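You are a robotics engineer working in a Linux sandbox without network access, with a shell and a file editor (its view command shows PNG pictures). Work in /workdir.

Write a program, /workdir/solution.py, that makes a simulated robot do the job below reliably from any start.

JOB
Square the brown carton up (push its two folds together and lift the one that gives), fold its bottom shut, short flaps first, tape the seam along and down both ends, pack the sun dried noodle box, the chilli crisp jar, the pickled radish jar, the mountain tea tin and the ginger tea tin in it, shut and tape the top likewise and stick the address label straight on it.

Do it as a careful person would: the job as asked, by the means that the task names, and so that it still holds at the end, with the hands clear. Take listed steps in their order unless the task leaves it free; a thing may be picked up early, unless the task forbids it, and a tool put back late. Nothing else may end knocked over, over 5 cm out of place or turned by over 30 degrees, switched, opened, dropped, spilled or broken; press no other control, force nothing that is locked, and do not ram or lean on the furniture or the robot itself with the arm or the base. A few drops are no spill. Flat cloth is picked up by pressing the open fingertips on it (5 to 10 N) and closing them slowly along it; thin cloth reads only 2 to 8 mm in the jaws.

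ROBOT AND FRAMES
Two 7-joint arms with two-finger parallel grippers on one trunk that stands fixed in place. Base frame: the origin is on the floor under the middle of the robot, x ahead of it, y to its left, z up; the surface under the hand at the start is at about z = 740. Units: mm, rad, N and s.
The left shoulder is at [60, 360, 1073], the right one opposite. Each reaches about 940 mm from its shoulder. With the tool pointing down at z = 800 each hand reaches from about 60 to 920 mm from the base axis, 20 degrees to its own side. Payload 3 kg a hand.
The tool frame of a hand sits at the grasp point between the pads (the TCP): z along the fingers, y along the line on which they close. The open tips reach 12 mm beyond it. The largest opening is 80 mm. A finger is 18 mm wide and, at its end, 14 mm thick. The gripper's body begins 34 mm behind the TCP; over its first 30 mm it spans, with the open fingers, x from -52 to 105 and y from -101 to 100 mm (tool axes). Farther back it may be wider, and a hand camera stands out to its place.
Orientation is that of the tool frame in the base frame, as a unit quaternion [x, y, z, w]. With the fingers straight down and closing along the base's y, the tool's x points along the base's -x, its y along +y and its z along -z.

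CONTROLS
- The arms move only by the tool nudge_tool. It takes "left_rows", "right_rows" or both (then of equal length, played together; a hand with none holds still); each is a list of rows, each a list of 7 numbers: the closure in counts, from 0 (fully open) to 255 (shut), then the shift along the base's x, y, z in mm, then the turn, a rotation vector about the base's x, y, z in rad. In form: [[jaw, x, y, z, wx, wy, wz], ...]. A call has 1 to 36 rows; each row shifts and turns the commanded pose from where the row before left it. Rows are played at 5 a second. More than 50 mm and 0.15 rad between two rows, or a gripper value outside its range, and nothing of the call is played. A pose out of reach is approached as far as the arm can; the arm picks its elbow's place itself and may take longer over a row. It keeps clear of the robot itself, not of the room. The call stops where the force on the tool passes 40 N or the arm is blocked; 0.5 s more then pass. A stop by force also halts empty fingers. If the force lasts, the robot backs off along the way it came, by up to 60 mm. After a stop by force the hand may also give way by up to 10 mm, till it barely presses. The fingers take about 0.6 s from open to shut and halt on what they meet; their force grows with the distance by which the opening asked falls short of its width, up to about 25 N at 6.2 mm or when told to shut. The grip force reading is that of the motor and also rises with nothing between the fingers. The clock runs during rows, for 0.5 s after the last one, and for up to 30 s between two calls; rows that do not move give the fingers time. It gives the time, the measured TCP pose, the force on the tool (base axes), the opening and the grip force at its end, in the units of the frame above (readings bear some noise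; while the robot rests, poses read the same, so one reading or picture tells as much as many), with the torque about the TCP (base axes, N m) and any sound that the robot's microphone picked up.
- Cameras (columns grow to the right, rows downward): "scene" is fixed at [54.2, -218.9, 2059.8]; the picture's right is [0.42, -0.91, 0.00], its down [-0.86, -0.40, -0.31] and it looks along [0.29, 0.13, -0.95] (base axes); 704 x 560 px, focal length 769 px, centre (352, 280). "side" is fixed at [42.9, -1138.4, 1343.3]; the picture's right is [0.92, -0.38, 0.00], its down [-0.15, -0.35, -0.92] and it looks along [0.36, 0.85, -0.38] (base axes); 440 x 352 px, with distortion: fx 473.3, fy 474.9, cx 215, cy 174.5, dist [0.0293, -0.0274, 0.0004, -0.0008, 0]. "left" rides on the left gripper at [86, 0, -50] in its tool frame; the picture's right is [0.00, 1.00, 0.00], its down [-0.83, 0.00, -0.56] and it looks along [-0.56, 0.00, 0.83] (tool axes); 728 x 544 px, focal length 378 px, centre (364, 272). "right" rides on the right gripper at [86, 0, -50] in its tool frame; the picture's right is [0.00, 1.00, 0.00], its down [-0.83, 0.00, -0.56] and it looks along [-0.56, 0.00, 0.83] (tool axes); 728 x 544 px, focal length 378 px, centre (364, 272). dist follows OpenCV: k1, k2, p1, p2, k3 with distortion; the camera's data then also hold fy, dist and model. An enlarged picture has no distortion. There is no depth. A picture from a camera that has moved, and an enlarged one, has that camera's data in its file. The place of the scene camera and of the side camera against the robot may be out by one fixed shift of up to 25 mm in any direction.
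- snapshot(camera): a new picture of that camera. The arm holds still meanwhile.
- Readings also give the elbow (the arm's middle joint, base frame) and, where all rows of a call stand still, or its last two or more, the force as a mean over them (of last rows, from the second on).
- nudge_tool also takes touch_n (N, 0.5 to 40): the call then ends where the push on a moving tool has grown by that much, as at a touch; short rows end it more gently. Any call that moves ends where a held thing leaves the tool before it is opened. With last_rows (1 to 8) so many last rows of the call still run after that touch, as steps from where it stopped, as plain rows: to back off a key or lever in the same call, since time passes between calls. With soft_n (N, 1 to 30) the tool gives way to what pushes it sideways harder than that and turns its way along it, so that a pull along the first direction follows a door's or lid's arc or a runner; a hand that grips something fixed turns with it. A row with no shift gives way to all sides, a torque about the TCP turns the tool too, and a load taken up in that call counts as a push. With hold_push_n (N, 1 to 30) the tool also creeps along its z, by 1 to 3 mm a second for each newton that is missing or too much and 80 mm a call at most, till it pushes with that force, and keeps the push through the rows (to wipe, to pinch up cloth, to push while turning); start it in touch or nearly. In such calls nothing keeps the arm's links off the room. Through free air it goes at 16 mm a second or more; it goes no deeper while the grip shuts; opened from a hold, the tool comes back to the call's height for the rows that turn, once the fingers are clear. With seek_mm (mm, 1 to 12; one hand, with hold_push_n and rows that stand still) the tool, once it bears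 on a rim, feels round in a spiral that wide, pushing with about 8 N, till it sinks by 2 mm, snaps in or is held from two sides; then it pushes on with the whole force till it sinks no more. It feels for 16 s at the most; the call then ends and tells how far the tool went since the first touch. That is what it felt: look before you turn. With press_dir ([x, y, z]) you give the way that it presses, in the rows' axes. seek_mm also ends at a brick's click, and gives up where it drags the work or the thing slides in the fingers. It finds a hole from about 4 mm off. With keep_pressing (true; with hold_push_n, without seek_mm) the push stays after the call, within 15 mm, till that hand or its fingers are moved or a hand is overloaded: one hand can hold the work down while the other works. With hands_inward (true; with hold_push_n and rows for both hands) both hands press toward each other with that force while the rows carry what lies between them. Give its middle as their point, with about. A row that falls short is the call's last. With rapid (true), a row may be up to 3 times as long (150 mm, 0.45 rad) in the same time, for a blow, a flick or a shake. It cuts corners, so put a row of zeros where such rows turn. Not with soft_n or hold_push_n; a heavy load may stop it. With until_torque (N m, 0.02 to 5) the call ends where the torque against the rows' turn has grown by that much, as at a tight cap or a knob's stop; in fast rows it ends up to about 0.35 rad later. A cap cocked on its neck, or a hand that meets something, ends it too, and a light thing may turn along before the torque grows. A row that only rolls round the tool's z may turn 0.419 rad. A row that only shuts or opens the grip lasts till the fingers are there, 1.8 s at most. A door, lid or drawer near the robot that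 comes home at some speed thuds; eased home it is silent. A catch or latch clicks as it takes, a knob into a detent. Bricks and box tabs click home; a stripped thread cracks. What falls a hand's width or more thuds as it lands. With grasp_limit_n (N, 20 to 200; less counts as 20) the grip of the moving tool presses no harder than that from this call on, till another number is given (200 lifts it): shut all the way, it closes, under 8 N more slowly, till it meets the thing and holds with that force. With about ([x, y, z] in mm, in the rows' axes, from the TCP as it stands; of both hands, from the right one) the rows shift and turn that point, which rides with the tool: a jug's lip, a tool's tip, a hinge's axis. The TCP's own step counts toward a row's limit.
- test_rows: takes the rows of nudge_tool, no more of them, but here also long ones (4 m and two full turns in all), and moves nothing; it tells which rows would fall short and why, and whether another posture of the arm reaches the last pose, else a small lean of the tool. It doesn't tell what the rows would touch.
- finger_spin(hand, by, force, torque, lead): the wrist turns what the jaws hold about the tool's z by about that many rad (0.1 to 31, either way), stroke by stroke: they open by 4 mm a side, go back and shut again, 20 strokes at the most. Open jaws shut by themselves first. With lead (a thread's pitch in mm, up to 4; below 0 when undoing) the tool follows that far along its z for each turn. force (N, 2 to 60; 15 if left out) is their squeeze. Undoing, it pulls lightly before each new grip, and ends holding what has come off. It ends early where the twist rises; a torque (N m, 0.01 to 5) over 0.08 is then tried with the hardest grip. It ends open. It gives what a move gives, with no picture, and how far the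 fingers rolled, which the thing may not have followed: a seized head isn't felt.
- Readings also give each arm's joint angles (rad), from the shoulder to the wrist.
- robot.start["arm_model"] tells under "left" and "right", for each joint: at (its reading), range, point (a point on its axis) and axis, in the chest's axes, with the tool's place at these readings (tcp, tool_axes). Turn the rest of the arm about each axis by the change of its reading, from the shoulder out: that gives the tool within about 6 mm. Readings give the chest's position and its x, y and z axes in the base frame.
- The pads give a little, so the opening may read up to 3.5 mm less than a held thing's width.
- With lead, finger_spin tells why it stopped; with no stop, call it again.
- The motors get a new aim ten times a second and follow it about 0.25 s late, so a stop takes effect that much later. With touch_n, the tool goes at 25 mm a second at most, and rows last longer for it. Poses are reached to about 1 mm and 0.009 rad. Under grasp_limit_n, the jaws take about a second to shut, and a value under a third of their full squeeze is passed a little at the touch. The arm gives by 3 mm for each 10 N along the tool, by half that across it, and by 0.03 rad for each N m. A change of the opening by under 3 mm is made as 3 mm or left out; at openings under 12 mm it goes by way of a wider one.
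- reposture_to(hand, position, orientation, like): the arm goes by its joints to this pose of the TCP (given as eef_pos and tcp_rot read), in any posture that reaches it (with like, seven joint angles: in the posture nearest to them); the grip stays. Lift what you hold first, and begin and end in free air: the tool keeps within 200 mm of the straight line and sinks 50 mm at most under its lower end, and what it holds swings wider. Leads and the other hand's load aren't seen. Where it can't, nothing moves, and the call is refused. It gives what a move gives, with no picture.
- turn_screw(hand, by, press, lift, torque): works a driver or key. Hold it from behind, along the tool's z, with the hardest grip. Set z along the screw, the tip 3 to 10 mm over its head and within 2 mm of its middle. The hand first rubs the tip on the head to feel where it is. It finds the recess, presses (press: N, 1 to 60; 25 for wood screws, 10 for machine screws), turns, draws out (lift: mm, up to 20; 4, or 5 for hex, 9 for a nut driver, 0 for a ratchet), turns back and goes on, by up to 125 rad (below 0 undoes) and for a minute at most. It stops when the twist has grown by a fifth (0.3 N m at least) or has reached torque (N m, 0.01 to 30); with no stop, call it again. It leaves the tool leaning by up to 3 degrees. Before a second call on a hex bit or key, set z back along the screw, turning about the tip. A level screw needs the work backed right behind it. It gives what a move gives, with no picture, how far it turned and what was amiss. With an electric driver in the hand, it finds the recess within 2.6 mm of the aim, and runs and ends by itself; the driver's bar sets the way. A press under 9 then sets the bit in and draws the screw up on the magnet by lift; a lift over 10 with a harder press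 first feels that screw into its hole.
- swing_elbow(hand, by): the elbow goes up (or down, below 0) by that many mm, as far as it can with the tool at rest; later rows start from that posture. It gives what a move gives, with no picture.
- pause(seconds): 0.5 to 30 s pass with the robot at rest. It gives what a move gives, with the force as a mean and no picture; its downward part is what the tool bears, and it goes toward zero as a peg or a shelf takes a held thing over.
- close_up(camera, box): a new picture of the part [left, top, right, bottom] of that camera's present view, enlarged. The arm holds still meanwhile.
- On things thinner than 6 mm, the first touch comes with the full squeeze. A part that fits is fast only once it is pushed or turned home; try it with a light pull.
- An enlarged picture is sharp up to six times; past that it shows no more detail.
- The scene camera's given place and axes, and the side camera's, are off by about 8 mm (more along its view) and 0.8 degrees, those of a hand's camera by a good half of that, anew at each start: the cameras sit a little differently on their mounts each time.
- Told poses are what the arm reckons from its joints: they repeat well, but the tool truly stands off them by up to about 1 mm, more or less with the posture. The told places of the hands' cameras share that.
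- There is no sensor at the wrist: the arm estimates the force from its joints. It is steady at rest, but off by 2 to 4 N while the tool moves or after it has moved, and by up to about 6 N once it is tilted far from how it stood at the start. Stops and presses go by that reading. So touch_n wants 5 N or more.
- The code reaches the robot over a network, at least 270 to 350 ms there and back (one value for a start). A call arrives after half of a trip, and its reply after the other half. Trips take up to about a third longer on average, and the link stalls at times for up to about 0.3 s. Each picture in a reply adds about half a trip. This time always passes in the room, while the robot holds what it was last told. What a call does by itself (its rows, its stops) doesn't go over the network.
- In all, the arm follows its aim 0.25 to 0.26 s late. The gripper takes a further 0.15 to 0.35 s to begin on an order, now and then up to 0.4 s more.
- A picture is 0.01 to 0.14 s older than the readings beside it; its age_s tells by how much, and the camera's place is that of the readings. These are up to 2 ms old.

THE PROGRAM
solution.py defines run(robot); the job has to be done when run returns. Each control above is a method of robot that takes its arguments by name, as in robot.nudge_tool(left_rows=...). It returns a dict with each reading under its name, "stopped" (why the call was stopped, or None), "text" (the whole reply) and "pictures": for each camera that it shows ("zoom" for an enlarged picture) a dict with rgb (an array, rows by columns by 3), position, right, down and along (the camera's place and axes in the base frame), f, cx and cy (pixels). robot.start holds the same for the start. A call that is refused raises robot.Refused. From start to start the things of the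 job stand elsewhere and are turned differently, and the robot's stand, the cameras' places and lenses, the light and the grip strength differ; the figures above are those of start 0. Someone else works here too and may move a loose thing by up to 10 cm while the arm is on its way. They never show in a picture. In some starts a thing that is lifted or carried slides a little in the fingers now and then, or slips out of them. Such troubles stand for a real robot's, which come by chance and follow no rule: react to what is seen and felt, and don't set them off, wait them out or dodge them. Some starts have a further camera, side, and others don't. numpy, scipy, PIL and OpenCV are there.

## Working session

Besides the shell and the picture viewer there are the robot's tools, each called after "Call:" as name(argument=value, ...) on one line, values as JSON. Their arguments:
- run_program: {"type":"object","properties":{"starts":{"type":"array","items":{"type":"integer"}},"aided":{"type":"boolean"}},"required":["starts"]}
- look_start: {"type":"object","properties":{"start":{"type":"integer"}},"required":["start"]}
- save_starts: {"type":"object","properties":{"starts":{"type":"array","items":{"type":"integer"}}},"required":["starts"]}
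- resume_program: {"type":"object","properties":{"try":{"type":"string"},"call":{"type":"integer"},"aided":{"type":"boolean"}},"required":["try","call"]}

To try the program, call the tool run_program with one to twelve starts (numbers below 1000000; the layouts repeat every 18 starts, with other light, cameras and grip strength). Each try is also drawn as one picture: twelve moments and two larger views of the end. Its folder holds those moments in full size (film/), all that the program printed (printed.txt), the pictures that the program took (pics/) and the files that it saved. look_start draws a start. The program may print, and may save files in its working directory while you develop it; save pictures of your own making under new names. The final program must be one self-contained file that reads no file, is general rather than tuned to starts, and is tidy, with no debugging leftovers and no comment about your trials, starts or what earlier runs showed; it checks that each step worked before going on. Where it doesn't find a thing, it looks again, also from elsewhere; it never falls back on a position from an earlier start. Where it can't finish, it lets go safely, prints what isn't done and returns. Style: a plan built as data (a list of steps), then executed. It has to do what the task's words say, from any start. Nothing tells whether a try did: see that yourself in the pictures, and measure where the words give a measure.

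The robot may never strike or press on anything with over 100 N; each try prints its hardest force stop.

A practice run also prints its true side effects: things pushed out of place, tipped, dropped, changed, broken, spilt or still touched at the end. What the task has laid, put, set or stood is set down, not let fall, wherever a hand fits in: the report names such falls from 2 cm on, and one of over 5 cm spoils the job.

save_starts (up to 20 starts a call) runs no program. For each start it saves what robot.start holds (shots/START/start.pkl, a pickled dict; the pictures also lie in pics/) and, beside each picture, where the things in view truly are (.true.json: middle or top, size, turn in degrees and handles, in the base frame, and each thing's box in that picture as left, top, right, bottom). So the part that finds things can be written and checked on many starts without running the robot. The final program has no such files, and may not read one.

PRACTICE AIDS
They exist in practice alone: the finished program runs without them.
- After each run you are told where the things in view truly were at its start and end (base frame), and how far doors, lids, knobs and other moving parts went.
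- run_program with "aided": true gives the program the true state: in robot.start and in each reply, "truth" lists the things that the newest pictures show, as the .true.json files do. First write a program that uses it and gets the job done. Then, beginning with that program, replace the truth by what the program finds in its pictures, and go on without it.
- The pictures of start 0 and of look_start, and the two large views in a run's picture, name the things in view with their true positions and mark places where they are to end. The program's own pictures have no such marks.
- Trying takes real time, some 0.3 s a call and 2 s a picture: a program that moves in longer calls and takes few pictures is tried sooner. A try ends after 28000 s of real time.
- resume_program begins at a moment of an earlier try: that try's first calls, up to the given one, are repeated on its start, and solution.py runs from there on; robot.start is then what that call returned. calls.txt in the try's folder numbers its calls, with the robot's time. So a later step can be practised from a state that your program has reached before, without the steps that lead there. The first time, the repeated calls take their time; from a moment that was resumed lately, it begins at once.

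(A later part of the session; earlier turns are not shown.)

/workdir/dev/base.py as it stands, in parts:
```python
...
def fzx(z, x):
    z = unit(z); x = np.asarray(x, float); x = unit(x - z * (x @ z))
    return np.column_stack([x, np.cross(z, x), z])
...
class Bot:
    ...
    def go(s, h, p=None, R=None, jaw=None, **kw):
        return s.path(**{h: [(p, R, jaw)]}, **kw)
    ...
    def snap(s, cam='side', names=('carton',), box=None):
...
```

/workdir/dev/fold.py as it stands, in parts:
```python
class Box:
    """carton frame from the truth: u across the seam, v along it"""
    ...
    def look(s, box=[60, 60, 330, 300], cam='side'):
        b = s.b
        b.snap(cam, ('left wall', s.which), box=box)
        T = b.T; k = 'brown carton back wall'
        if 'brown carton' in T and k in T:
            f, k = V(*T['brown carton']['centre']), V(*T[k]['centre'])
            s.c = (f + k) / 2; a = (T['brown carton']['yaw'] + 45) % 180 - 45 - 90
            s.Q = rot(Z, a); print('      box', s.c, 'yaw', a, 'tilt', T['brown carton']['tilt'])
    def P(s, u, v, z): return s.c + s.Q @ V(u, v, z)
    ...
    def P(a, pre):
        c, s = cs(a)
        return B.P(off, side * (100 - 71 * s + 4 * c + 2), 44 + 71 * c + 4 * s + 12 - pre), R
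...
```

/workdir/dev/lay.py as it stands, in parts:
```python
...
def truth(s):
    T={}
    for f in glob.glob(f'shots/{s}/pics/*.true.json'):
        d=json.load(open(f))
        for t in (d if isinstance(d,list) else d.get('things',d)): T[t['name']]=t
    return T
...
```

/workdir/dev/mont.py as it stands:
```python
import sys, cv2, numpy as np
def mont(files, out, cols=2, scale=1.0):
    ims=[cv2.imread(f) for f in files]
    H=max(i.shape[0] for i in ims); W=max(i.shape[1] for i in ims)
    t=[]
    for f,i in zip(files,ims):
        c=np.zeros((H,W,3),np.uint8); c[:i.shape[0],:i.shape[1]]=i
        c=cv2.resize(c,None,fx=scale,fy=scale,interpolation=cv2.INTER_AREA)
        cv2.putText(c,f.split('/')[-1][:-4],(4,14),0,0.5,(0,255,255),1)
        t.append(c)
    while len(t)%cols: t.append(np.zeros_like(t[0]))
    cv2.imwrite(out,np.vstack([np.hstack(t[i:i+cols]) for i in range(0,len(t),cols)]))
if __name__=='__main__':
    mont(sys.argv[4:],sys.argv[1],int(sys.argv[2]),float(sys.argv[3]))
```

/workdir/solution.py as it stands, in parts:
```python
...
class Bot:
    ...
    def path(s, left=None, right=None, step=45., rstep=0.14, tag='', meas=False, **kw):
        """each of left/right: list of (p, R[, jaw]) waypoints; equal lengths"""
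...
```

```bash
cd /workdir; cat dev/col.py dev/kin.py dev/k2.py dev/show.sh dev/lay.py
```

```text
import sys; sys.path.insert(0,'/workdir/dev')
from k2 import *
def line(a,b,r,n,name): return [(a+(b-a)*t,r,name) for t in np.linspace(0,1,n)]
HAND=[]
for z,r,w in ((-54,21,80),(-78,25,76)):
    HAND+=line(V(0,-w,z),V(0,w,z),r,9,'body')
HAND+=line(V(-38,0,-55),V(-38,0,-68),17,2,'block')+line(V(96,0,-55),V(104,0,-63),19,2,'cam')+line(V(40,0,-75),V(80,0,-66),9,4,'rod')
def spheres(h,q,jaw=0,side=1,prot=45):
    a=A[h]; p,R,P,Ax=a.fk(q); z=R[:,2]; W=P[4]; a6=Ax[5]*side; E=P[3]
    f=Ax[4]*np.sign(Ax[4]@(W-E)); E1=W-f*384
    out=line(P[0],P[2],62,5,'upper')+line(E-Ax[3]*45,E+Ax[3]*45,60,3,'elbow')+line(E1+f*30,E1+f*150,57,3,'fore')
    out+=line(E1+f*190+a6*45,E1+f*320+a6*82,40,4,'plate')+line(W-a6*5,W+a6*82,48,3,'wrist')
    J=p-z*207
    out+=line(W,J,46,3,'l6')+line(J-z*12,J+z*70,45,3,'l7')
    out+=[(J+z*82+R@V(*cs(prot),0)*58,28,'prot')]
    out+=[(p+R@c,r,n) for c,r,n in HAND]
    w=(255-jaw)/255*40+7
    for s in (-1,1): out+=line(p+R@V(0,s*w,4),p+R@V(0,s*(w+6),-26),10,3,'finger')
    return np.array([o[0] for o in out]),np.array([o[1] for o in out]),[o[2] for o in out]
def gap(ql,qr,jl=0,jr=0,skip=(),**kw):
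    a,ra,na=spheres('left',ql,jl,**kw); b,rb,nb=spheres('right',qr,jr,**kw)
    D=np.linalg.norm(a[:,None]-b[None],axis=2)-ra[:,None]-rb[None]
    for i,n in enumerate(na):
        if n in skip: D[i]=999
    for i,n in enumerate(nb):
        if n in skip: D[:,i]=999
    i,j=np.unravel_index(D.argmin(),D.shape); return D[i,j],na[i],nb[j]
if __name__=='__main__':
    import json
    D=[json.loads(l[2:]) for s in (11,3) for l in open(f'/workdir/runs/038_start{s}/printed.txt') if l.startswith('D ')]
    for side in (1,-1):
      for prot in (0,45,90,135,180,225,270,315):
        g=[gap(V(*d[0]),V(*d[1]),d[2],d[2],side=side,prot=prot,skip=('cam','rod'))[0] for d in D if d[3] and 'other arm' in d[3][0] and not d[6]]
        print(side,prot,len(g),np.mean(g).round(1),np.std(g).round(1))
    for d in D:
        if d[6] or (d[3] and 'other arm' in d[3][0]):
            a=gap(V(*d[0]),V(*d[1]),d[2],d[2],prot=0); b=gap(V(*d[0]),V(*d[1]),d[2],d[2],prot=0,skip=('cam','rod'))
            print('STOP' if d[6] else 'blk ','%.0f %s %s'%a,' | %.0f %s %s'%b)
import numpy as np, pickle
from scipy.spatial.transform import Rotation as Rot
def rodr(a, t):
    K = np.array([[0, -a[2], a[1]], [a[2], 0, -a[0]], [-a[1], a[0], 0]])
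    return np.eye(3) + np.sin(t) * K + (1 - np.cos(t)) * K @ K
class Arm:
    def __init__(s, m, chest):
        s.at = np.array(m['at']); s.lim = np.array(m['range'])
        s.pt = np.array(m['point']) + chest; s.ax = np.array(m['axis']); s.ax /= np.linalg.norm(s.ax, axis=1)[:, None]
        s.p = np.array(m['tcp']) + chest; s.R = Rot.from_matrix(np.array(m['tool_axes']).T).as_matrix()
    def fk(s, q):
        R = np.eye(3); t = np.zeros(3); P = []; A = []
        for i in range(7):
            P.append(R @ s.pt[i] + t); A.append(R @ s.ax[i])
            r = rodr(s.ax[i], q[i] - s.at[i]); t = t + R @ (s.pt[i] - r @ s.pt[i]); R = R @ r
        return R @ s.p + t, R @ s.R, np.array(P), np.array(A)
    def ik(s, p, R, q, it=60, q0=None):
        q = np.array(q, float)
        for k in range(it):
            pp, RR, P, A = s.fk(q)
            e = np.r_[(p - pp) / 300, Rot.from_matrix(R @ RR.T).as_rotvec()]
            if np.linalg.norm(e) < 1e-4 and q0 is None: break
            J = np.vstack([np.cross(A, pp - P).T / 300, A.T])
            mid = s.lim.mean(1); half = (s.lim[:, 1] - s.lim[:, 0]) / 2
            w = np.clip(1.02 - ((q - mid) / half) ** 6, 0.02, 1)
            Jp = (w[:, None] * J.T) @ np.linalg.inv(J @ (w[:, None] * J.T) + 1e-4 * np.eye(6))
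            d = Jp @ e
            if q0 is not None: d += (np.eye(7) - Jp @ J) @ (0.2 * (q0 - q))
            q = np.clip(q + d * min(1, 0.3 / (np.abs(d).max() + 1e-9)), s.lim[:, 0], s.lim[:, 1])
        pp, RR, P, A = s.fk(q)
        return q, np.linalg.norm(p - pp), Rot.from_matrix(R @ RR.T).magnitude()
def arms(start=0):
    st = pickle.load(open(f'/workdir/shots/{start}/start.pkl', 'rb'))
    return {h: Arm(st['arm_model'][h], np.array(st['chest position'])) for h in ('left', 'right')}
import sys; sys.path.insert(0,'/workdir/dev')
from base import *
from kin import *
np.set_printoptions(precision=2)
A = arms(11)
HOME = {'left': V(0.17,0.16,0.08,1.87,0,1.11,0.26), 'right': V(0.19,-0.136,0.087,2.363,0.016,0.913,0.267)}
def interp(poses, step=30, rstep=0.1):
    out=[poses[0]]
    for (p0,R0),(p1,R1) in zip(poses,poses[1:]):
        o=Rot.from_matrix(R1@R0.T).as_rotvec(); n=max(1,math.ceil(max(np.linalg.norm(p1-p0)/step,np.linalg.norm(o)/rstep)))
        out+=[(p0+(p1-p0)*k/n,Rot.from_rotvec(o*k/n).as_matrix()@R0) for k in range(1,n+1)]
    return out
def follow(h, poses, q=None, verbose=False):
    a=A[h]; q=HOME[h] if q is None else q
    cur=a.fk(q)[:2]; worst=9; err=0; Q=[]
    for p,R in poses:
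        for pp,RR in interp([cur,(p,R)])[1:]:
            q,e1,e2=a.ik(pp,RR,q,it=15)
            m=np.minimum(q-a.lim[:,0],a.lim[:,1]-q); worst=min(worst,m.min()); err=max(err,e1+100*e2)
        cur=(p,R); Q.append(q)
        if verbose: print(h,p.round(),q,'elbow',a.fk(q)[2][3].round(),'err %.1f'%(e1+100*e2))
    return Q,worst,err
def sols(h,p,R,n=60,seed=0):
    a=A[h]; g=np.random.default_rng(seed); out=[]
    for i in range(n):
        q,e1,e2=a.ik(p,R,g.uniform(a.lim[:,0]*.8,a.lim[:,1]*.8),it=60)
        if e1<1 and e2<.01: out.append((np.minimum(q-a.lim[:,0],a.lim[:,1]-q).min(),q,a.fk(q)[2][3]))
    return sorted(out,key=lambda t:-t[0])
#!/bin/bash
# show.sh [cols scale glob]: prints the newest run and draws its pictures
d=$(ls -d /workdir/runs/* | tail -1); echo $d
cut -c1-${W:-250} $d/printed.txt | tail -${N:-80}
python3 /workdir/dev/mont.py /workdir/pics/m.png ${1:-4} ${2:-0.8} $(ls $d/pics/*${3:-zoom}.png | tail -${M:-16})
import json,glob,numpy as np,math,cv2
def truth(s):
    T={}
    for f in glob.glob(f'shots/{s}/pics/*.true.json'):
        d=json.load(open(f))
        for t in (d if isinstance(d,list) else d.get('things',d)): T[t['name']]=t
    return T
if __name__=='__main__':
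    tiles=[]
    for s in range(18):
        T=truth(s)
        c=T.get('brown carton')
        if c is None:
            print(s,'no carton',list(T)); continue
        a=math.radians(c['yaw']+90); R=np.array([[math.cos(a),math.sin(a)],[-math.sin(a),math.cos(a)]])
        o=np.array(c['centre'][:2])+R.T@[0,-70]
        print(s,'flat centre',o.round(),'yaw',c['yaw']+90,end=' | ')
        im=np.full((500,760,3),255,np.uint8)
        def P(p): return (int(380-p[1]),int(380-p[0]))
        def box(cen,sz,yaw,col):
            y=math.radians(yaw)-a; u=np.array([math.cos(y),math.sin(y)]); v=np.array([-u[1],u[0]])
            q=R@(np.array(cen[:2])-o)
            cv2.polylines(im,[np.array([P(q+u*i*sz[0]/2+v*j*sz[1]/2) for i,j in((1,1),(1,-1),(-1,-1),(-1,1))])],True,col,2)
        box(o,[340,232],c['yaw'],(0,80,160))
        for n,t in T.items():
            if 'brown' in n or 'centre' not in t: continue
            q=R@(np.array(t['centre'][:2])-o)
            print(n.split()[0],q.round().astype(int),round(t['yaw']-c['yaw']-90),end='; ')
            if 'jar' in n: cv2.circle(im,P(q),25,(0,160,200),2)
            else: box(t['centre'],t['size'],t['yaw'],(0,0,200) if 'gun' in n else (0,120,0) if 'tin' in n else (200,0,0) if 'noodle' in n else (90,90,90))
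        for sh in ((60,360),(60,-360)): cv2.circle(im,P(R@(np.array(sh)-o)),20,(0,0,0),-1)
        cv2.putText(im,f'{s} c={o.round()} yaw={c["yaw"]+90}',(10,30),0,1,(0,0,0),2)
        print(); tiles.append(cv2.resize(im,None,fx=.42,fy=.42,interpolation=cv2.INTER_AREA))
    while len(tiles)%4: tiles.append(tiles[0]*0)
    cv2.imwrite('pics/lay.png',np.vstack([np.hstack(tiles[i:i+4]) for i in range(0,len(tiles),4)]))
```

View /workdir/start0/pics/000_scene.png

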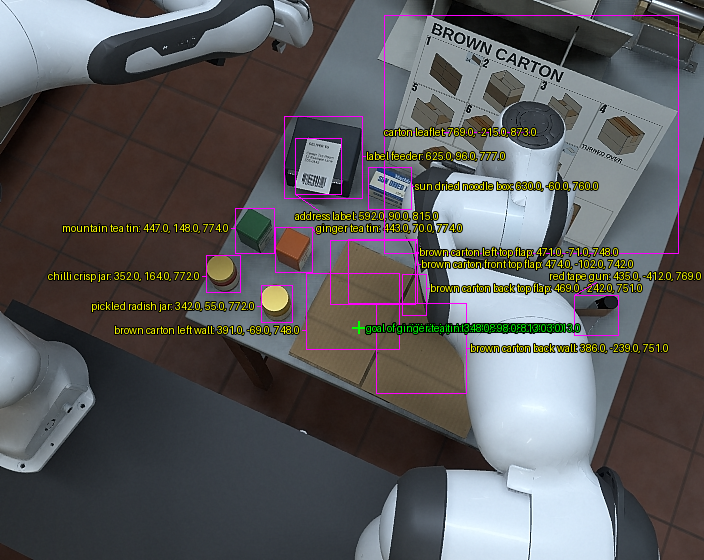

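```bash
cd /workdir; python3 - <<'E'
import sys; sys.path.insert(0,'dev')
from lay import *
T=truth(11)
for n,t in T.items(): print(t)
E
tail -30 runs/037_start11/solution.py; nproc; free -g
```

```text
{'name': 'brown carton', 'centre': [378.0, -52.0, 742.0], 'size': [200.0, 96.0, 4.0], 'yaw': -90.0, 'tilt': 0, 'foot_top_z': [740.0, 743.0]}
{'name': 'sun dried noodle box', 'centre': [630.0, -45.0, 760.0], 'size': [116.0, 44.0, 40.0], 'yaw': -90.0, 'tilt': 0, 'foot_top_z': [740.0, 780.0], 'box': [0, 196, 109, 246]}
{'name': 'brown carton inside', 'top': [336.0, -52.0, 813.0], 'size': [188.0, 128.0], 'yaw': -90.0}
{'name': 'chilli crisp jar', 'centre': [311.0, 208.0, 772.0], 'size': [50.0, 50.0, 64.0], 'yaw': -33.0, 'tilt': 0, 'foot_top_z': [740.0, 804.0]}
{'name': 'pickled radish jar', 'centre': [332.0, 110.0, 772.0], 'size': [50.0, 50.0, 64.0], 'yaw': 99.0, 'tilt': 0, 'foot_top_z': [740.0, 804.0]}
{'name': 'mountain tea tin', 'centre': [460.0, 184.0, 774.0], 'size': [47.0, 47.0, 68.0], 'yaw': -88.0, 'tilt': 0, 'foot_top_z': [740.0, 808.0], 'box': [153, 16, 247, 87]}
{'name': 'ginger tea tin', 'centre': [518.0, 116.0, 774.0], 'size': [47.0, 47.0, 68.0], 'yaw': -79.0, 'tilt': 0, 'foot_top_z': [740.0, 808.0], 'box': [90, 85, 191, 160]}
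{'name': 'address label', 'centre': [625.0, 143.0, 815.0], 'size': [62.0, 100.0, 0.0], 'yaw': -86.0, 'tilt': 0, 'foot_top_z': [814.0, 816.0], 'box': [138, 193, 230, 284]}
{'name': 'carton leaflet', 'centre': [774.0, -150.0, 873.0], 'size': [420.0, 193.0, 265.0], 'yaw': -90.0, 'tilt': 0, 'foot_top_z': [740.0, 1005.0], 'box': [0, 250, 193, 494]}
{'name': 'brown carton back top flap', 'centre': [462.0, -192.0, 751.0], 'handles': [[489.0, -192.0, 751.0]], 'moves': 'turns', 'axis': [0.0, 1.0, 0.0], 'pivot': [426.0, -192.0, 751.0], 'now': 0.0, 'shut_open': [90.0, 0.0]}
{'name': 'red tape gun', 'centre': [500.0, -369.0, 769.0], 'size': [307.0, 125.0, 58.0], 'yaw': 7.0, 'tilt': 0, 'foot_top_z': [740.0, 798.0], 'handles': [[409.0, -398.0, 769.0]]}
{'name': 'brown carton right top flap', 'centre': [458.0, -222.0, 744.0], 'handles': [[485.0, -222.0, 744.0]], 'moves': 'turns', 'axis': [0.0, -1.0, 0.03], 'pivot': [422.0, -222.0, 744.0], 'now': -0.0, 'shut_open': [90.0, 0.0]}
{'name': 'brown carton front top flap', 'centre': [461.0, -52.0, 742.0], 'handles': [[489.0, -52.0, 742.0]], 'moves': 'turns', 'axis': [0.0, -1.0, 0.0], 'pivot': [426.0, -52.0, 742.0], 'now': 0.0, 'shut_open': [90.0, 0.0], 'box': [0, 0, 83, 90]}
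{'name': 'brown carton left top flap', 'centre': [457.0, -22.0, 748.0], 'handles': [[485.0, -22.0, 748.0]], 'moves': 'turns', 'axis': [0.0, 1.0, -0.03], 'pivot': [422.0, -22.0, 748.0], 'now': 0.0, 'shut_open': [90.0, 0.0], 'box': [0, 0, 79, 86]}
{'name': 'brown carton back wall', 'centre': [378.0, -192.0, 751.0], 'moves': 'turns', 'axis': [-1.0, 0.0, 0.0], 'pivot': [378.0, -292.0, 749.0], 'now': 178.0, 'shut_open': [90.0, 0.0]}
{'name': 'brown carton right wall', 'centre': [378.0, -222.0, 744.0], 'moves': 'turns', 'axis': [-1.0, 0.0, 0.0], 'pivot': [378.0, -152.0, 743.0], 'now': 2.0, 'shut_open': [90.0, 0.0]}
    b.path(**{h: [P(a, pre) for a in np.linspace(0, amax, 19)[1:]]}, step=8); B.b.snap('side', (B.which,), box=[60, 60, 330, 300])
    b.path(**{h: [P(a, 0) for a in np.linspace(amax, 45, 6)[1:]] + [(P(45, -70))]}, step=20)
def long_flap(b, B, side, R, k, v=0, a0=0, amax=90, pre=3, h='right', look=()):
    def P(a, pre):
        c, s = cs(a)
        return at(B.P(side * (70 - 71 * s + 4 * c - 2 + 6 * s), v, 48 + 71 * c + 4 * s - pre), R, k)
    b.path(**{h: [P(a0, -40) + (255,), P(a0, -4)]})
    b.path(**{h: [P(a0, pre)]}, step=3)
    for a1 in list(look) + [amax]:
        b.path(**{h: [P(a, pre * min(1, (95 - a) / 20)) for a in np.linspace(a0, a1, 2 + int((a1 - a0) / 6))[1:]]}, step=8, tag=str(a1)); a0 = a1
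        b.snap('side', (B.which, 'left wall'), box=[60, 60, 330, 300]); print('      ', b.T['brown carton']['centre'])
    return P
def run(robot):
    b = Bot(robot); b.jaw['right'] = 0; B = Box(b, 'bottom')
    RH = B.Q @ fzx(-Z, X)
    b.by('right', [0, 0, -5], step=5)
    RF = B.Q @ rot(X, -25) @ rot(Y, -12) @ fzx(-Z, -X)
    k = min((V(0, 13, 12), V(0, -13, 12)), key=lambda k: (RF @ k)[2])
    def F(a, pre, v=88):
        c, s = cs(a)
        return at(B.P(-(70 - 71 * s + 4 * c - 2 + 5 * s), v, 48 + 71 * c + 4 * s - pre), RF, k)
    b.repost('left', V(450, 220, 1050), RF, [0.17, 0.16, 0.08, 2.2, 0, 1.1, 0.26])
    b.path(left=[F(0, -30) + (255,), F(0, -4)]); b.joints()
    b.path(left=[F(0, 4)], step=3)
    a0 = 0
    for a1 in (10, 20, 30, 45):
        b.path(left=[F(a, 4) for a in np.linspace(a0, a1, 4)[1:]], step=6, tag=str(a1)); a0 = a1
        b.snap('side', ('bottom', 'left wall'), box=[60, 60, 330, 300]); print('      ', b.T['brown carton']['centre'])
    b.path(right=[(B.P(40, -15, 80), RH), (B.P(45, -40, 170), RH), (B.P(90, -90, 170), RH, 255)])
    b.path(left=[F(a, np.interp(a, [45, 90], [4, 2])) for a in np.linspace(45, 90, 8)[1:]], step=8); B.look()
2
               total        used        free      shared  buff/cache   available
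Mem:               3           0           3           0           0           3
Swap:              0           0           0
```

```bash
cd /workdir; ls -t pics | head -40; ls runs/002_start0/pics runs/003_start0/pics | head -60; ls runs/037_start11 runs/037_start11/pics
```

```text
m.png
m28.png
lay.png
m2.png
scenes2.png
scenes1.png
scenes0.png
runs/002_start0/pics:
000_left.json
000_left.png
000_right.json
000_right.png
000_scene.json
000_scene.png
000_side.json
000_side.png
003_right.json
003_right.png
004_zoom.json
004_zoom.png
007_right.json
007_right.png
008_side.json
008_side.png
009_zoom.json
009_zoom.png
011_scene.json
011_scene.png
012_zoom.json
012_zoom.png
013_zoom.json
013_zoom.png
014_zoom.json
014_zoom.png
015_zoom.json
015_zoom.png

runs/003_start0/pics:
000_left.json
000_left.png
000_right.json
000_right.png
000_scene.json
000_scene.png
000_side.json
000_side.png
006_right.json
006_right.png
011_right.json
011_right.png
012_zoom.json
012_zoom.png
017_right.json
017_right.png
018_zoom.json
018_zoom.png
023_right.json
023_right.png
024_zoom.json
024_zoom.png
029_right.json
029_right.png
034_right.json
034_right.png
035_zoom.json
035_zoom.png
runs/037_start11:
calls.txt
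film
film.png
pics
printed.txt
solution.py

runs/037_start11/pics:
127_zoom.json
127_zoom.png
134_zoom.json
134_zoom.png
136_zoom.json
136_zoom.png
138_zoom.json
138_zoom.png
141_zoom.json
141_zoom.png
144_zoom.json
144_zoom.png
```

View /workdir/runs/002_start0/pics/004_zoom.png

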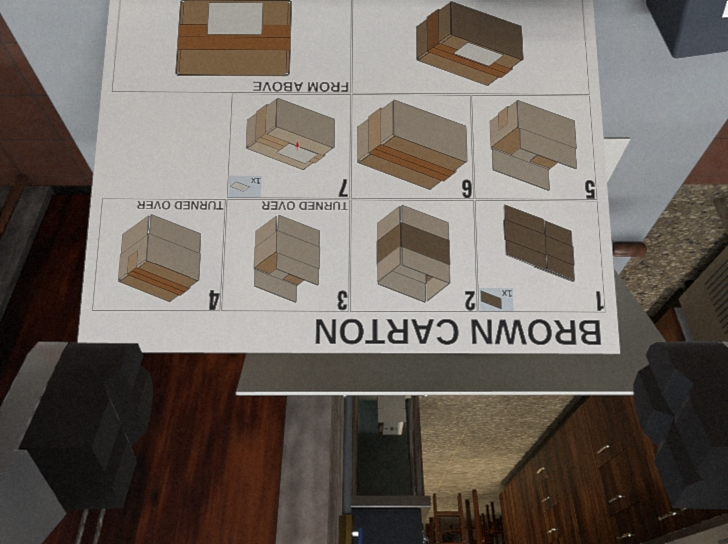

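View /workdir/runs/037_start11/film.png

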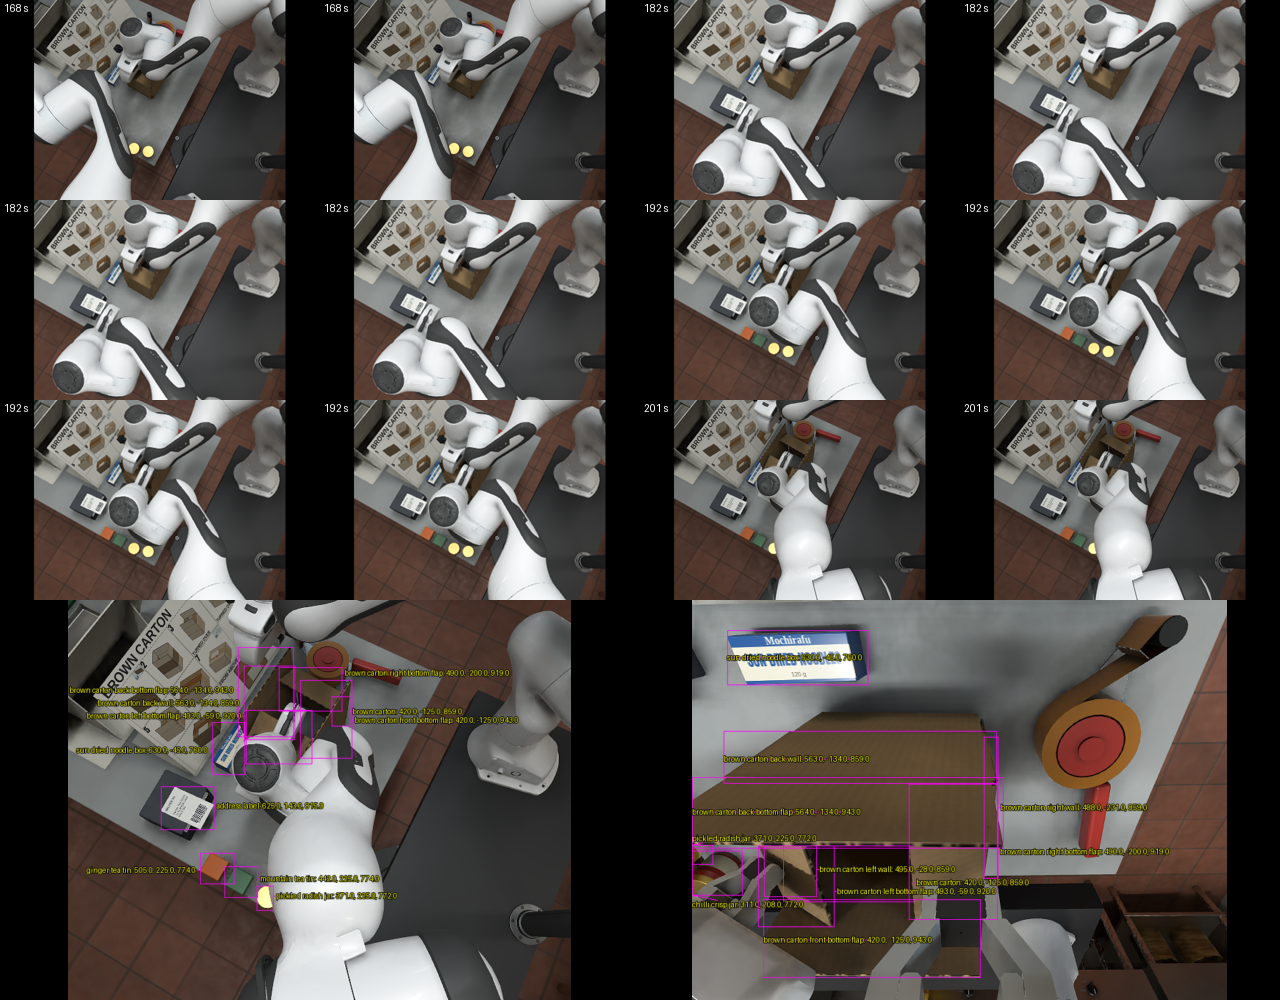

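```bash
cd /workdir; for r in 031 032 033 034; do echo == $r; cut -c1-260 runs/${r}_start11/printed.txt | grep -v "^    q" | head -34; done
```

```text
== 031
[-1.9, 1.1, 12.8] [377.6, 19.5, 760.3]
jaw 255 ax [0. 1. 0.] 0 z0 -0.2 mu_x 0.46 mu_y 0.69 [-3.5 -1.2  8.2] [ 3.  -0.9  6. ] [-3.4 -1.3  6.2] [ 0.2 -5.4  7.2] [-1.4  4.3  6.8]
jaw 255 ax [0. 1. 0.] 3 z0 -0.0 mu_x 0.49 mu_y 0.76 [-2.7  1.6  4.8] [ 1.7 -1.7  4.2] [-3.3 -2.3  7.7] [-0.4 -5.3  6.4] [-0.7  3.8  5.6]
jaw 255 ax [0. 1. 0.] 8 z0 -0.4 mu_x 0.22 mu_y 0.60 [-1.6 -0.7  6.3] [ 0.9 -0.7  5.2] [-3.1 -0.4  7.3] [-0.4 -5.   7.1] [0.  4.3 8.4]
jaw 255 ax [0. 1. 0.] 20 z0 -0.1 mu_x 0.33 mu_y 0.60 [-0.8  0.6  6.5] [ 3.5 -1.8  6.5] [-2.1 -0.9  7.6] [ 1.6 -3.6  6.4] [-0.8  4.3  6.7]
jaw 255 ax [0. 1. 0.] -20 z0 -0.1 mu_x 0.36 mu_y 0.65 [-3.4 -0.4  7.3] [1.7 0.6 6.8] [-2.3 -1.1  7.2] [-1.5 -5.1  6.8] [0.7 2.8 5.4]
jaw 255 ax [1. 0. 0.] 4 z0 -1.0 mu_x 0.48 mu_y 0.72 [-4.1  1.8  7.6] [ 2.6 -0.1  6.5] [-3.1 -1.7  8.7] [ 0.7 -5.2  7.4] [0.9 4.9 6.7]
jaw 255 ax [1. 0. 0.] 10 z0 -0.8 mu_x 0.54 mu_y 0.56 [-2.8 -0.1  5.2] [ 3.2 -0.1  5.9] [-3.5 -0.1  7.1] [ 1.  -0.9  2. ] [-0.7  3.5  5.8]
jaw 255 ax [1. 0. 0.] 20 z0 -1.3 mu_x 0.55 mu_y 0.78 [-4.4  0.4  8. ] [3.5 0.4 6.3] [-1.6 -0.6  8.5] [ 1.6 -5.4  8.2] [0.8 7.3 8.1]
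jaw 255 ax [1. 0. 0.] 40 z0 12.3 mu_x 0.43 mu_y 0.63 [-2.7  1.8  4.7] [1.5 2.4 5.1] [-1.2  1.8  6. ] [-0.1 -1.4  5.6] [0.4 5.  4.6]
jaw 100 ax [0. 1. 0.] 0 z0 -0.8 mu_x 0.50 mu_y 0.58 [-4.7  1.3  7.5] [2.7 0.7 7.4] [-3.8 -0.5  8.6] [ 0.1 -2.3  5.4] [2.8 4.1 5.7]
jaw 100 ax [0. 1. 0.] 20 z0 -0.0 mu_x 0.33 mu_y 0.42 [-2.9  0.3  8.6] [1.8 0.3 5.8] [-0.4  0.1  7.7] [ 1.1 -3.3  7.9] [0.3 3.7 8.6]
jaw 100 ax [1. 0. 0.] 10 z0 -1.6 mu_x 0.41 mu_y 0.44 [-2.5  0.5  7.3] [ 2.2 -0.6  4.2] [-3.   1.   6.9] [ 0.2 -3.5  5.5] [1.2 0.7 4. ]
jaw 100 ax [1. 0. 0.] -10 z0 -0.7 mu_x 0.48 mu_y 0.47 [-3.2  0.6  7.7] [ 3.  -0.9  5.2] [-3.6 -1.6  7.6] [-0.8 -3.9  6.2] [0.7 1.5 5.3]
   SNAP C [388.0, -101.0, 742.0] y-94.0 t0; C back bottom 0.0; C back top -0.2; C back wall 178.0; C inside [346.0, -99.0, 813.0] y-94.0 tNone; C left bottom 0.0; C left top 0.0; C left wall 2.0; C right bottom 0.0; C right wall 2.0
== 032
air [ 1.3 -1.   0.9] [ 0.1 -1.2  1.7] [-0.8 -0.9 -0.1] [1.  0.1 0.6] [0.5 0.2 0.7]
jaw 255 ax [0. 1. 0.] 0 moved [-0. 18. -0.] [-3.4 -3.6 14.4] [ 0.4  5.1 12.3]
jaw 255 ax [0. 1. 0.] 3 moved [ 1. 20.  0.] [-4.1 -0.5 15.2] [ 1.3 -6.2 14.2]
jaw 255 ax [0. 1. 0.] 8 moved [-1. 19. -0.] [-2.6 -3.  15. ] [ 1.   5.4 12.6]
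jaw 255 ax [0. 1. 0.] 20 moved [ 2. 19.  0.] [-3.3 -3.  16.4] [ 0.9 -5.4 14.1]
jaw 255 ax [0. 1. 0.] -20 moved [-0. 19. -0.] [-0.6 -3.2 16.6] [-3.4  3.7 15.4]
jaw 255 ax [1. 0. 0.] 4 moved [ 0. 19.  0.] [-2.  -0.8 13.9] [ 0.7 -4.5 12.2]
jaw 255 ax [1. 0. 0.] 20 moved [-0. 19. -0.] [-2.7 -0.1 11.6] [-0.8  4.4 12.5]
jaw 100 ax [0. 1. 0.] 0 moved [ 1. 18.  0.] [-3.3 -4.  16.9] [-0.2 -4.5 14.6]
jaw 100 ax [0. 1. 0.] 20 moved [-2. 18. -0.] [-4.2 -0.9 16.6] [ 2.6  7.2 15.9]
jaw 100 ax [1. 0. 0.] 10 moved [ 0. 19.  0.] [-3.4 -1.1 10.5] [-0.7 -4.7  9.7]
== 033
 t 128.4 | l [ 525.   216.8 1087.3] F[ 1.8 -0.6 -1.2] w0.0 
 t 131.1 | r [ 475.6 -216.1  987.7] F[ 0.7 -1.5 12.6] w0.0 
    off right [1.3 0.9 4.2] 0.004
 t 132.5 | r [ 476.6 -214.7  985.9] F[ 0.6 -0.9 27.2] w0.0 
    off right [2.3 2.3 8.9] 0.014
   SNAP C back bottom -0.3; C front bottom 0.1; C left bottom -0.0; C left wall 85.5; C right bottom 6.5
       [([403.0, -107.0, 862.0], -90.0, 90), ([547.0, -119.0, 862.0], None, None)]
15 t 134.7 | r [ 476.6 -197.4  981.9] F[ 1.5  1.  18. ] w0.0 
    off right [2.3 1.3 6.3] 0.01
   SNAP C back bottom -0.3; C front bottom 0.1; C left bottom -0.0; C left wall 85.5; C right bottom 15.9
       [([402.0, -103.0, 859.0], -90.0, 90), ([545.0, -115.0, 859.0], None, None)]
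30 t 136.9 | r [ 475.7 -179.5  971.6] F[1.5 1.2 7.7] w0.0 
    off right [1.4 2.  2. ] 0.005
   SNAP C back bottom -0.4; C front bottom 0.1; C left bottom -0.0; C left wall 85.5; C right bottom 42.6
       [([399.0, -109.0, 863.0], -90.0, 90), ([543.0, -120.0, 863.0], None, None)]
50 t 139.9 | r [ 475.6 -160.4  958.1] F[ 2.2  2.  11.6] w0.0 
    off right [1.3 1.5 3. ] 0.012
   SNAP C back bottom -0.8; C front bottom 0.1; C left bottom -0.0; C left wall 86.2; C right bottom 55.7
       [([400.0, -104.0, 859.0], -91.0, 90), ([543.0, -116.0, 859.0], None, None)]
70 t 142.9 | r [ 474.4 -148.5  935.6] F[ 2.2 -1.7  4.6] w0.0 
   SNAP C back bottom -7.2; C front bottom 0.1; C left bottom -0.0; C left wall 88.2; C right bottom 76.9
       [([401.0, -106.0, 859.0], -92.0, 90), ([544.0, -114.0, 859.0], None, None)]
90 t 145.9 | r [ 474.9 -142.1  911.7] F[ 0.2 -0.1  3.5] w0.0 
   SNAP C back bottom -6.4; C front bottom 0.1; C left bottom -0.0; C left wall 88.1; C right bottom 99.7
       [([406.0, -105.0, 862.0], -92.0, 91), ([549.0, -114.0, 859.0], None, None)]
110 t 148.8 | r [ 476.9 -143.1  893.5] F[-1.8  2.2 19.8] w0.0 
    off right [2.6 2.8 6.7] 0.024
   SNAP C back bottom -4.9; C front bottom -0.3; C front top 0.3; C left wall 87.8; C right bottom 115.3
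       [([413.0, -105.0, 859.0], -91.0, 90), ([556.0, -114.0, 858.0], None, None)]
 t 152.6 | r [ 474.3 -181.4  972.7] F[ 0.  -0.1  0.7] w0.0 
 t 153.9 | r [ 474.2 -201.2 1033. ] F[0.1 0.9 0.2] w0.0 
   SNAP C back bottom -1.5; C front bottom 0.1; C left bottom -0.0; C left wall 89.9; C right bottom 63.0
       [([413.0, -114.0, 859.0], -92.0, 90), ([556.0, -118.0, 859.0], None, None)]
== 034
   SNAP C back bottom -1.5; C front bottom 0.1; C left bottom -0.0; C left wall 89.9; C right bottom 63.0
      box [ 484.5 -116.   859. ] yaw -2.0 tilt 90
 t 160.4 | r [ 483.7 -114.8 1059.7] F[ 0.9 -0.8  1.6] w0.0 
 t 162.1 | r [515.1 -10.5 990.5] F[-1.   0.2  1.4] w0.0 
 t 163.6 | r [515.9  -9.9 986.4] F[-0.9  0.9  7.6] w0.0 
    off right [-0.3  1.1  3.4] 0.004
 t 168.1 | r [513.3 -82.7 896.6] F[-1.3  0.4  7.5] w0.0 
   SNAP C back bottom -1.3; C front bottom 0.1; C left bottom 112.7; C right bottom 68.8
 t 171.2 | r [ 513.5  -62.3 1038.1] F[-0.4 -0.8  0.9] w0.0 
   SNAP C back bottom -1.2; C front bottom 0.1; C left bottom 59.2; C left wall 88.3; C right bottom 63.0
      box [ 485.  -118.5  859. ] yaw -1.0 tilt 90
 t 173.5 | r [ 516.3 -118.9  959.3] F[ 0.5 -1.5  1. ] w80.2 
 t 175.5 | r [ 516.2 -118.6  918.1] F[2.3 1.  2.9] w79.8 
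   SNAP C back bottom -1.2; C front bottom 0.1; C left bottom 89.4; C left wall 88.3; C right bottom 89.5
      box [ 485.5 -117.5  859. ] yaw -1.0 tilt 90
repost t 180.9 | l [ 337.   -15.5 1030.8] F[ 1.3  1.1 -0.6] w0.0 
 t 182.6 | l [ 394.3 -115.9  970.2] F[-0.9 -0.1 -1. ] w0.0 
 t 185.9 | l [ 443.1 -117.4  958.7] F[-4.5  0.3  0.2] w0.0 
   SNAP C back bottom 0.5; C front bottom 9.0; C left bottom 89.8; C left wall 87.5; C right bottom 89.9
      box [ 523.  -116.5  859.5] yaw -1.0 tilt 91
 t 188.3 | l [ 452.2 -119.5  960.1] F[-22.1   0.1  -1.2] w0.0 
    >> left hand out of reach, approached as far as the arm can: row 3 (row 3: the arm would meet the other arm; short by 7.0 mm and 0.0 rad)
    off left [-39.9  -3.5  18.8] 0.008
   SNAP C back bottom 7.9; C front bottom 1.6; C left bottom 89.2; C left wall 87.5; C right bottom 89.4
      box [ 537.5 -118.5  860. ] yaw -1.0 tilt 91
 t 191.4 | r [ 646.3 -119.7 1029.8] F[-0.5 -1.1  1.2] w0.0 
 t 194.7 | l [ 516.4 -115.3  925.6] F[-2.7  0.6  2.6] w0.0 
    off left [7.9 2.7 0.5] 0.009
   SNAP C back bottom 0.9; C front bottom 2.4; C left bottom 59.1; C left wall 88.1; C right bottom 62.9
      box [ 604.5 -119.   860. ] yaw 7.0 tilt 92
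 t 196.7 | r [ 688.1 -108.9  975.3] F[1.  0.9 1. ] w0.0 
 t 199.6 | r [ 667.6 -115.3  973.6] F[ 2.9 -0.3 -0.1] w0.0 stopped in row 11 (right hand): the force on the tool passed its limit at 44 N (the readings are from after the stop); the commanded pose is now the measured one
    off right [25.4  0.3 50.3] 0.036
   SNAP C back bottom 5.8; C front bottom 3.1; C left bottom 59.1; C left wall 89.7; C right bottom 63.0
```

```bash
cd /workdir; cat dev/base.py dev/fold.py > solution.py; cat >> solution.py <<'E'
def run(robot):
    b = Bot(robot); B = Box(b, 'bottom')
    R = B.Q @ fzx(-Z, X)
    for side, d in ((1, 18), (-1, 12)):
        v = side * (100 - d - 14)
        b.path(right=[(B.P(28, v, 150), R, 255), (B.P(28, v, 44 + 12 + 35), R)])
        for z in (4, -2, -6, -10, -14, -18):
            b.go('right', B.P(28, v, 44 + 12 + z), step=6, tag=str(z)); b.snap('side', ('bottom',), box=[60, 60, 330, 300]); print('      ', b.T['brown carton']['centre'])
            if b.last['right_force'][2] > 25: break
        b.go('right', B.P(28, v, 150), step=15); B.look()
E
```

```text
(no output)
```

Call:
resume_program(try="034_start11", call=91, aided=true)

```text
start 11: the program ran to its end; ended at 202 s after 31 calls; force stops 0; side effects: none; picture: runs/039_start11/film.png
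truly, at the start (base frame, mm): brown carton middle [378.0, -52.0, 742.0], turned -90.0 degrees; sun dried noodle box middle [630.0, -45.0, 760.0], turned -90.0 degrees; brown carton inside top [336.0, -52.0, 813.0], turned -90.0 degrees; chilli crisp jar middle [311.0, 208.0, 772.0], turned -33.0 degrees; pickled radish jar middle [332.0, 110.0, 772.0], turned 99.0 degrees; mountain tea tin middle [460.0, 184.0, 774.0], turned -88.0 degrees; ginger tea tin middle [518.0, 116.0, 774.0], turned -79.0 degrees; address label middle [625.0, 143.0, 815.0], turned -86.0 degrees; carton leaflet middle [774.0, -150.0, 873.0], turned -90.0 degrees; brown carton back top flap middle [462.0, -192.0, 751.0], turned to 0.0 degrees (shut 90.0, open 0.0); red tape gun middle [500.0, -369.0, 769.0], turned 7.0 degrees; brown carton right top flap middle [458.0, -222.0, 744.0], turned to -0.0 degrees (shut 90.0, open 0.0); brown carton front top flap middle [461.0, -52.0, 742.0], turned to 0.0 degrees (shut 90.0, open 0.0); brown carton left top flap middle [457.0, -22.0, 748.0], turned to 0.0 degrees (shut 90.0, open 0.0); brown carton back wall middle [378.0, -192.0, 751.0], turned to 178.0 degrees (shut 90.0, open 0.0); brown carton right wall middle [378.0, -222.0, 744.0], turned to 2.0 degrees (shut 90.0, open 0.0)
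truly, at the end (base frame, mm): brown carton middle [413.0, -113.0, 859.0], turned -91.0 degrees; sun dried noodle box middle [630.0, -45.0, 760.0], turned -90.0 degrees; brown carton inside top [485.0, -115.0, 901.0], turned -91.0 degrees; chilli crisp jar middle [311.0, 208.0, 772.0], turned -33.0 degrees; pickled radish jar middle [371.0, 225.0, 772.0], turned 99.0 degrees; mountain tea tin middle [442.0, 225.0, 774.0], turned -90.0 degrees; ginger tea tin middle [505.0, 225.0, 774.0], turned -90.0 degrees; address label middle [625.0, 143.0, 815.0], turned -86.0 degrees; brown carton right bottom flap middle [485.0, -185.0, 912.0], turned to 75.5 degrees (shut 90.0, open 0.0); brown carton back bottom flap middle [557.0, -123.0, 943.0], turned to -1.2 degrees (shut 90.0, open 0.0); brown carton front bottom flap middle [413.0, -113.0, 943.0], turned to 0.1 degrees (shut 90.0, open 0.0); brown carton right wall middle [483.0, -220.0, 859.0], turned to 87.4 degrees (shut 90.0, open 0.0); brown carton left bottom flap middle [485.0, -50.0, 914.0], turned to 71.7 degrees (shut 90.0, open 0.0); brown carton back wall middle [557.0, -123.0, 859.0], turned to 92.6 degrees (shut 90.0, open 0.0); brown carton left wall middle [487.0, -16.0, 859.0], turned to 87.4 degrees (shut 90.0, open 0.0); brown carton right top flap middle [482.0, -220.0, 779.0], turned to -0.0 degrees (shut 90.0, open 0.0)
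truly, parts that move: brown carton back top flap turns from 90 (shut) to 0 (open) degrees: 0 at the start, 0 to 1.6 on the way, 0.8 at the end; brown carton right top flap turns from 90 (shut) to 0 (open) degrees: -0 at the start, -0 to -0 on the way, -0 at the end; brown carton front top flap turns from 90 (shut) to 0 (open) degrees: 0 at the start, 0 to 0.8 on the way, 0.8 at the end; brown carton left top flap turns from 90 (shut) to 0 (open) degrees: 0 at the start, 0 to 0 on the way, -0 at the end; brown carton back wall turns from 90 (shut) to 0 (open) degrees: 178 at the start, 91.7 to 178 on the way, 92.6 at the end; brown carton right wall turns from 90 (shut) to 0 (open) degrees: 2 at the start, 2 to 88.3 on the way, 87.4 at the end; brown carton left bottom flap turns from 90 (shut) to 0 (open) degrees: 59.2 at the start, 59.2 to 130.2 on the way, 71.7 at the end; brown carton back bottom flap turns from 90 (shut) to 0 (open) degrees: -1.2 at the start, -1.2 to -1.2 on the way, -1.2 at the end
left bottom 94.5; C right bottom 62.9
       [414.0, -112.0, 859.0]
-6 t 178.5 | r [514.1 -49.4 911. ] F[-1.2 -0.8  6.4] w0.0 
   SNAP C back bottom -1.2; C front bottom 0.1; C left bottom 105.6; C right bottom 62.9
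       [414.0, -112.0, 859.0]
-10 t 180.1 | r [514.2 -48.9 908.3] F[-0.8  2.1  8.5] w0.0 
    off right [0.  2.1 3.3] 0.006
   SNAP C back bottom -1.2; C front bottom 0.1; C left bottom 112.5; C right bottom 62.9
       [414.0, -112.0, 859.0]
-14 t 181.7 | r [514.1 -48.6 905. ] F[-0.8  1.   7.5] w0.0 
    off right [-0.1  2.4  4. ] 0.006
   SNAP C back bottom -1.2; C front bottom 0.1; C left bottom 121.5; C right bottom 62.9
       [414.0, -112.0, 859.0]
-18 t 183.2 | r [514.4 -49.5 899.8] F[-0.6  0.7  6.8] w0.0 
    off right [0.2 1.5 2.8] 0.006
   SNAP C back bottom -1.2; C front bottom 0.1; C left bottom 130.1; C right bottom 62.9
       [414.0, -112.0, 859.0]
 t 186.2 | r [ 514.2  -50.  1009.2] F[ 0.6 -1.2  0.8] w0.0 
   SNAP C back bottom -1.2; C front bottom 0.1; C left bottom 71.9; C left wall 88.0; C right bottom 62.8
      box [ 485.  -110.5  859. ] yaw -1.0 tilt 90
 t 188.8 | r [ 511.2 -184.6  950.2] F[-1.   0.5 -1.4] w0.0 
4 t 190.8 | r [ 511.6 -184.   919.3] F[ 0.4 -0.3  2.1] w0.0 
   SNAP C back bottom -1.2; C front bottom 0.1; C left bottom 71.8; C right bottom 87.7
       [414.0, -109.0, 859.0]
-2 t 192.5 | r [ 511.7 -184.   914.6] F[-1.2 -1.3  5.4] w0.0 
   SNAP C back bottom -1.2; C front bottom 0.1; C left bottom 71.8; C right bottom 97.4
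       [414.0, -109.0, 859.0]
-6 t 194.0 | r [ 512.  -184.3  911.3] F[ 0.  -3.1  6.8] w0.0 
   SNAP C back bottom -1.2; C front bottom 0.1; C left bottom 71.8; C right bottom 107.0
       [414.0, -108.0, 859.0]
-10 t 195.6 | r [ 512.4 -185.1  908. ] F[ 0.7 -4.2  9.7] w0.0 
    off right [ 0.7 -0.1  3. ] 0.005
   SNAP C back bottom -1.2; C front bottom 0.1; C left bottom 71.8; C right bottom 118.4
       [415.0, -107.0, 859.0]
-14 t 197.1 | r [ 512.2 -184.8  903.9] F[ 2.5 -1.4  8.3] w0.0 
   SNAP C back bottom -1.2; C front bottom 0.1; C left bottom 71.8; C right bottom 127.6
       [414.0, -107.0, 859.0]
-18 t 198.7 | r [ 512.3 -184.   899.4] F[ 1.  -1.2  7.4] w0.0 
   SNAP C back bottom -1.2; C front bottom 0.1; C left bottom 71.8; C right bottom 135.5
       [414.0, -107.0, 859.0]
 t 201.7 | r [ 511.3 -185.  1009. ] F[ 0.   0.2 -0.3] w0.0 
   SNAP C back bottom -1.2; C front bottom 0.1; C left bottom 71.7; C left wall 87.4; C right bottom 75.5
      box [ 485. -118.  859.] yaw -1.0 tilt 90
```

```bash
cd /workdir; bash dev/show.sh 4 0.6
```

```text
/workdir/runs/039_start11
   SNAP C back bottom -1.2; C front bottom 0.1; C left bottom 59.2; C left wall 88.3; C right bottom 63.0
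      box [ 485.  -118.5  859. ] yaw -1.0 tilt 90
 t 173.3 | r [514.3 -50.8 950.4] F[0.6 0.1 0.1] w0.0 
4 t 175.3 | r [514.4 -50.9 919.7] F[-1.2 -1.2  2.9] w0.0 
   SNAP C back bottom -1.2; C front bottom 0.1; C left bottom 87.0; C right bottom 63.0
       [414.0, -113.0, 859.0]
-2 t 176.9 | r [514.5 -50.  915.3] F[-0.7 -1.4  5.1] w0.0 
   SNAP C back bottom -1.2; C front bottom 0.1; C left bottom 94.5; C right bottom 62.9
       [414.0, -112.0, 859.0]
-6 t 178.5 | r [514.1 -49.4 911. ] F[-1.2 -0.8  6.4] w0.0 
   SNAP C back bottom -1.2; C front bottom 0.1; C left bottom 105.6; C right bottom 62.9
       [414.0, -112.0, 859.0]
-10 t 180.1 | r [514.2 -48.9 908.3] F[-0.8  2.1  8.5] w0.0 
    off right [0.  2.1 3.3] 0.006
   SNAP C back bottom -1.2; C front bottom 0.1; C left bottom 112.5; C right bottom 62.9
       [414.0, -112.0, 859.0]
-14 t 181.7 | r [514.1 -48.6 905. ] F[-0.8  1.   7.5] w0.0 
    off right [-0.1  2.4  4. ] 0.006
   SNAP C back bottom -1.2; C front bottom 0.1; C left bottom 121.5; C right bottom 62.9
       [414.0, -112.0, 859.0]
-18 t 183.2 | r [514.4 -49.5 899.8] F[-0.6  0.7  6.8] w0.0 
    off right [0.2 1.5 2.8] 0.006
   SNAP C back bottom -1.2; C front bottom 0.1; C left bottom 130.1; C right bottom 62.9
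       [414.0, -112.0, 859.0]
 t 186.2 | r [ 514.2  -50.  1009.2] F[ 0.6 -1.2  0.8] w0.0 
   SNAP C back bottom -1.2; C front bottom 0.1; C left bottom 71.9; C left wall 88.0; C right bottom 62.8
      box [ 485.  -110.5  859. ] yaw -1.0 tilt 90
 t 188.8 | r [ 511.2 -184.6  950.2] F[-1.   0.5 -1.4] w0.0 
4 t 190.8 | r [ 511.6 -184.   919.3] F[ 0.4 -0.3  2.1] w0.0 
   SNAP C back bottom -1.2; C front bottom 0.1; C left bottom 71.8; C right bottom 87.7
       [414.0, -109.0, 859.0]
-2 t 192.5 | r [ 511.7 -184.   914.6] F[-1.2 -1.3  5.4] w0.0 
   SNAP C back bottom -1.2; C front bottom 0.1; C left bottom 71.8; C right bottom 97.4
       [414.0, -109.0, 859.0]
-6 t 194.0 | r [ 512.  -184.3  911.3] F[ 0.  -3.1  6.8] w0.0 
   SNAP C back bottom -1.2; C front bottom 0.1; C left bottom 71.8; C right bottom 107.0
       [414.0, -108.0, 859.0]
-10 t 195.6 | r [ 512.4 -185.1  908. ] F[ 0.7 -4.2  9.7] w0.0 
    off right [ 0.7 -0.1  3. ] 0.005
   SNAP C back bottom -1.2; C front bottom 0.1; C left bottom 71.8; C right bottom 118.4
       [415.0, -107.0, 859.0]
-14 t 197.1 | r [ 512.2 -184.8  903.9] F[ 2.5 -1.4  8.3] w0.0 
   SNAP C back bottom -1.2; C front bottom 0.1; C left bottom 71.8; C right bottom 127.6
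       [414.0, -107.0, 859.0]
-18 t 198.7 | r [ 512.3 -184.   899.4] F[ 1.  -1.2  7.4] w0.0 
   SNAP C back bottom -1.2; C front bottom 0.1; C left bottom 71.8; C right bottom 135.5
       [414.0, -107.0, 859.0]
 t 201.7 | r [ 511.3 -185.  1009. ] F[ 0.   0.2 -0.3] w0.0 
   SNAP C back bottom -1.2; C front bottom 0.1; C left bottom 71.7; C left wall 87.4; C right bottom 75.5
      box [ 485. -118.  859.] yaw -1.0 tilt 90
```

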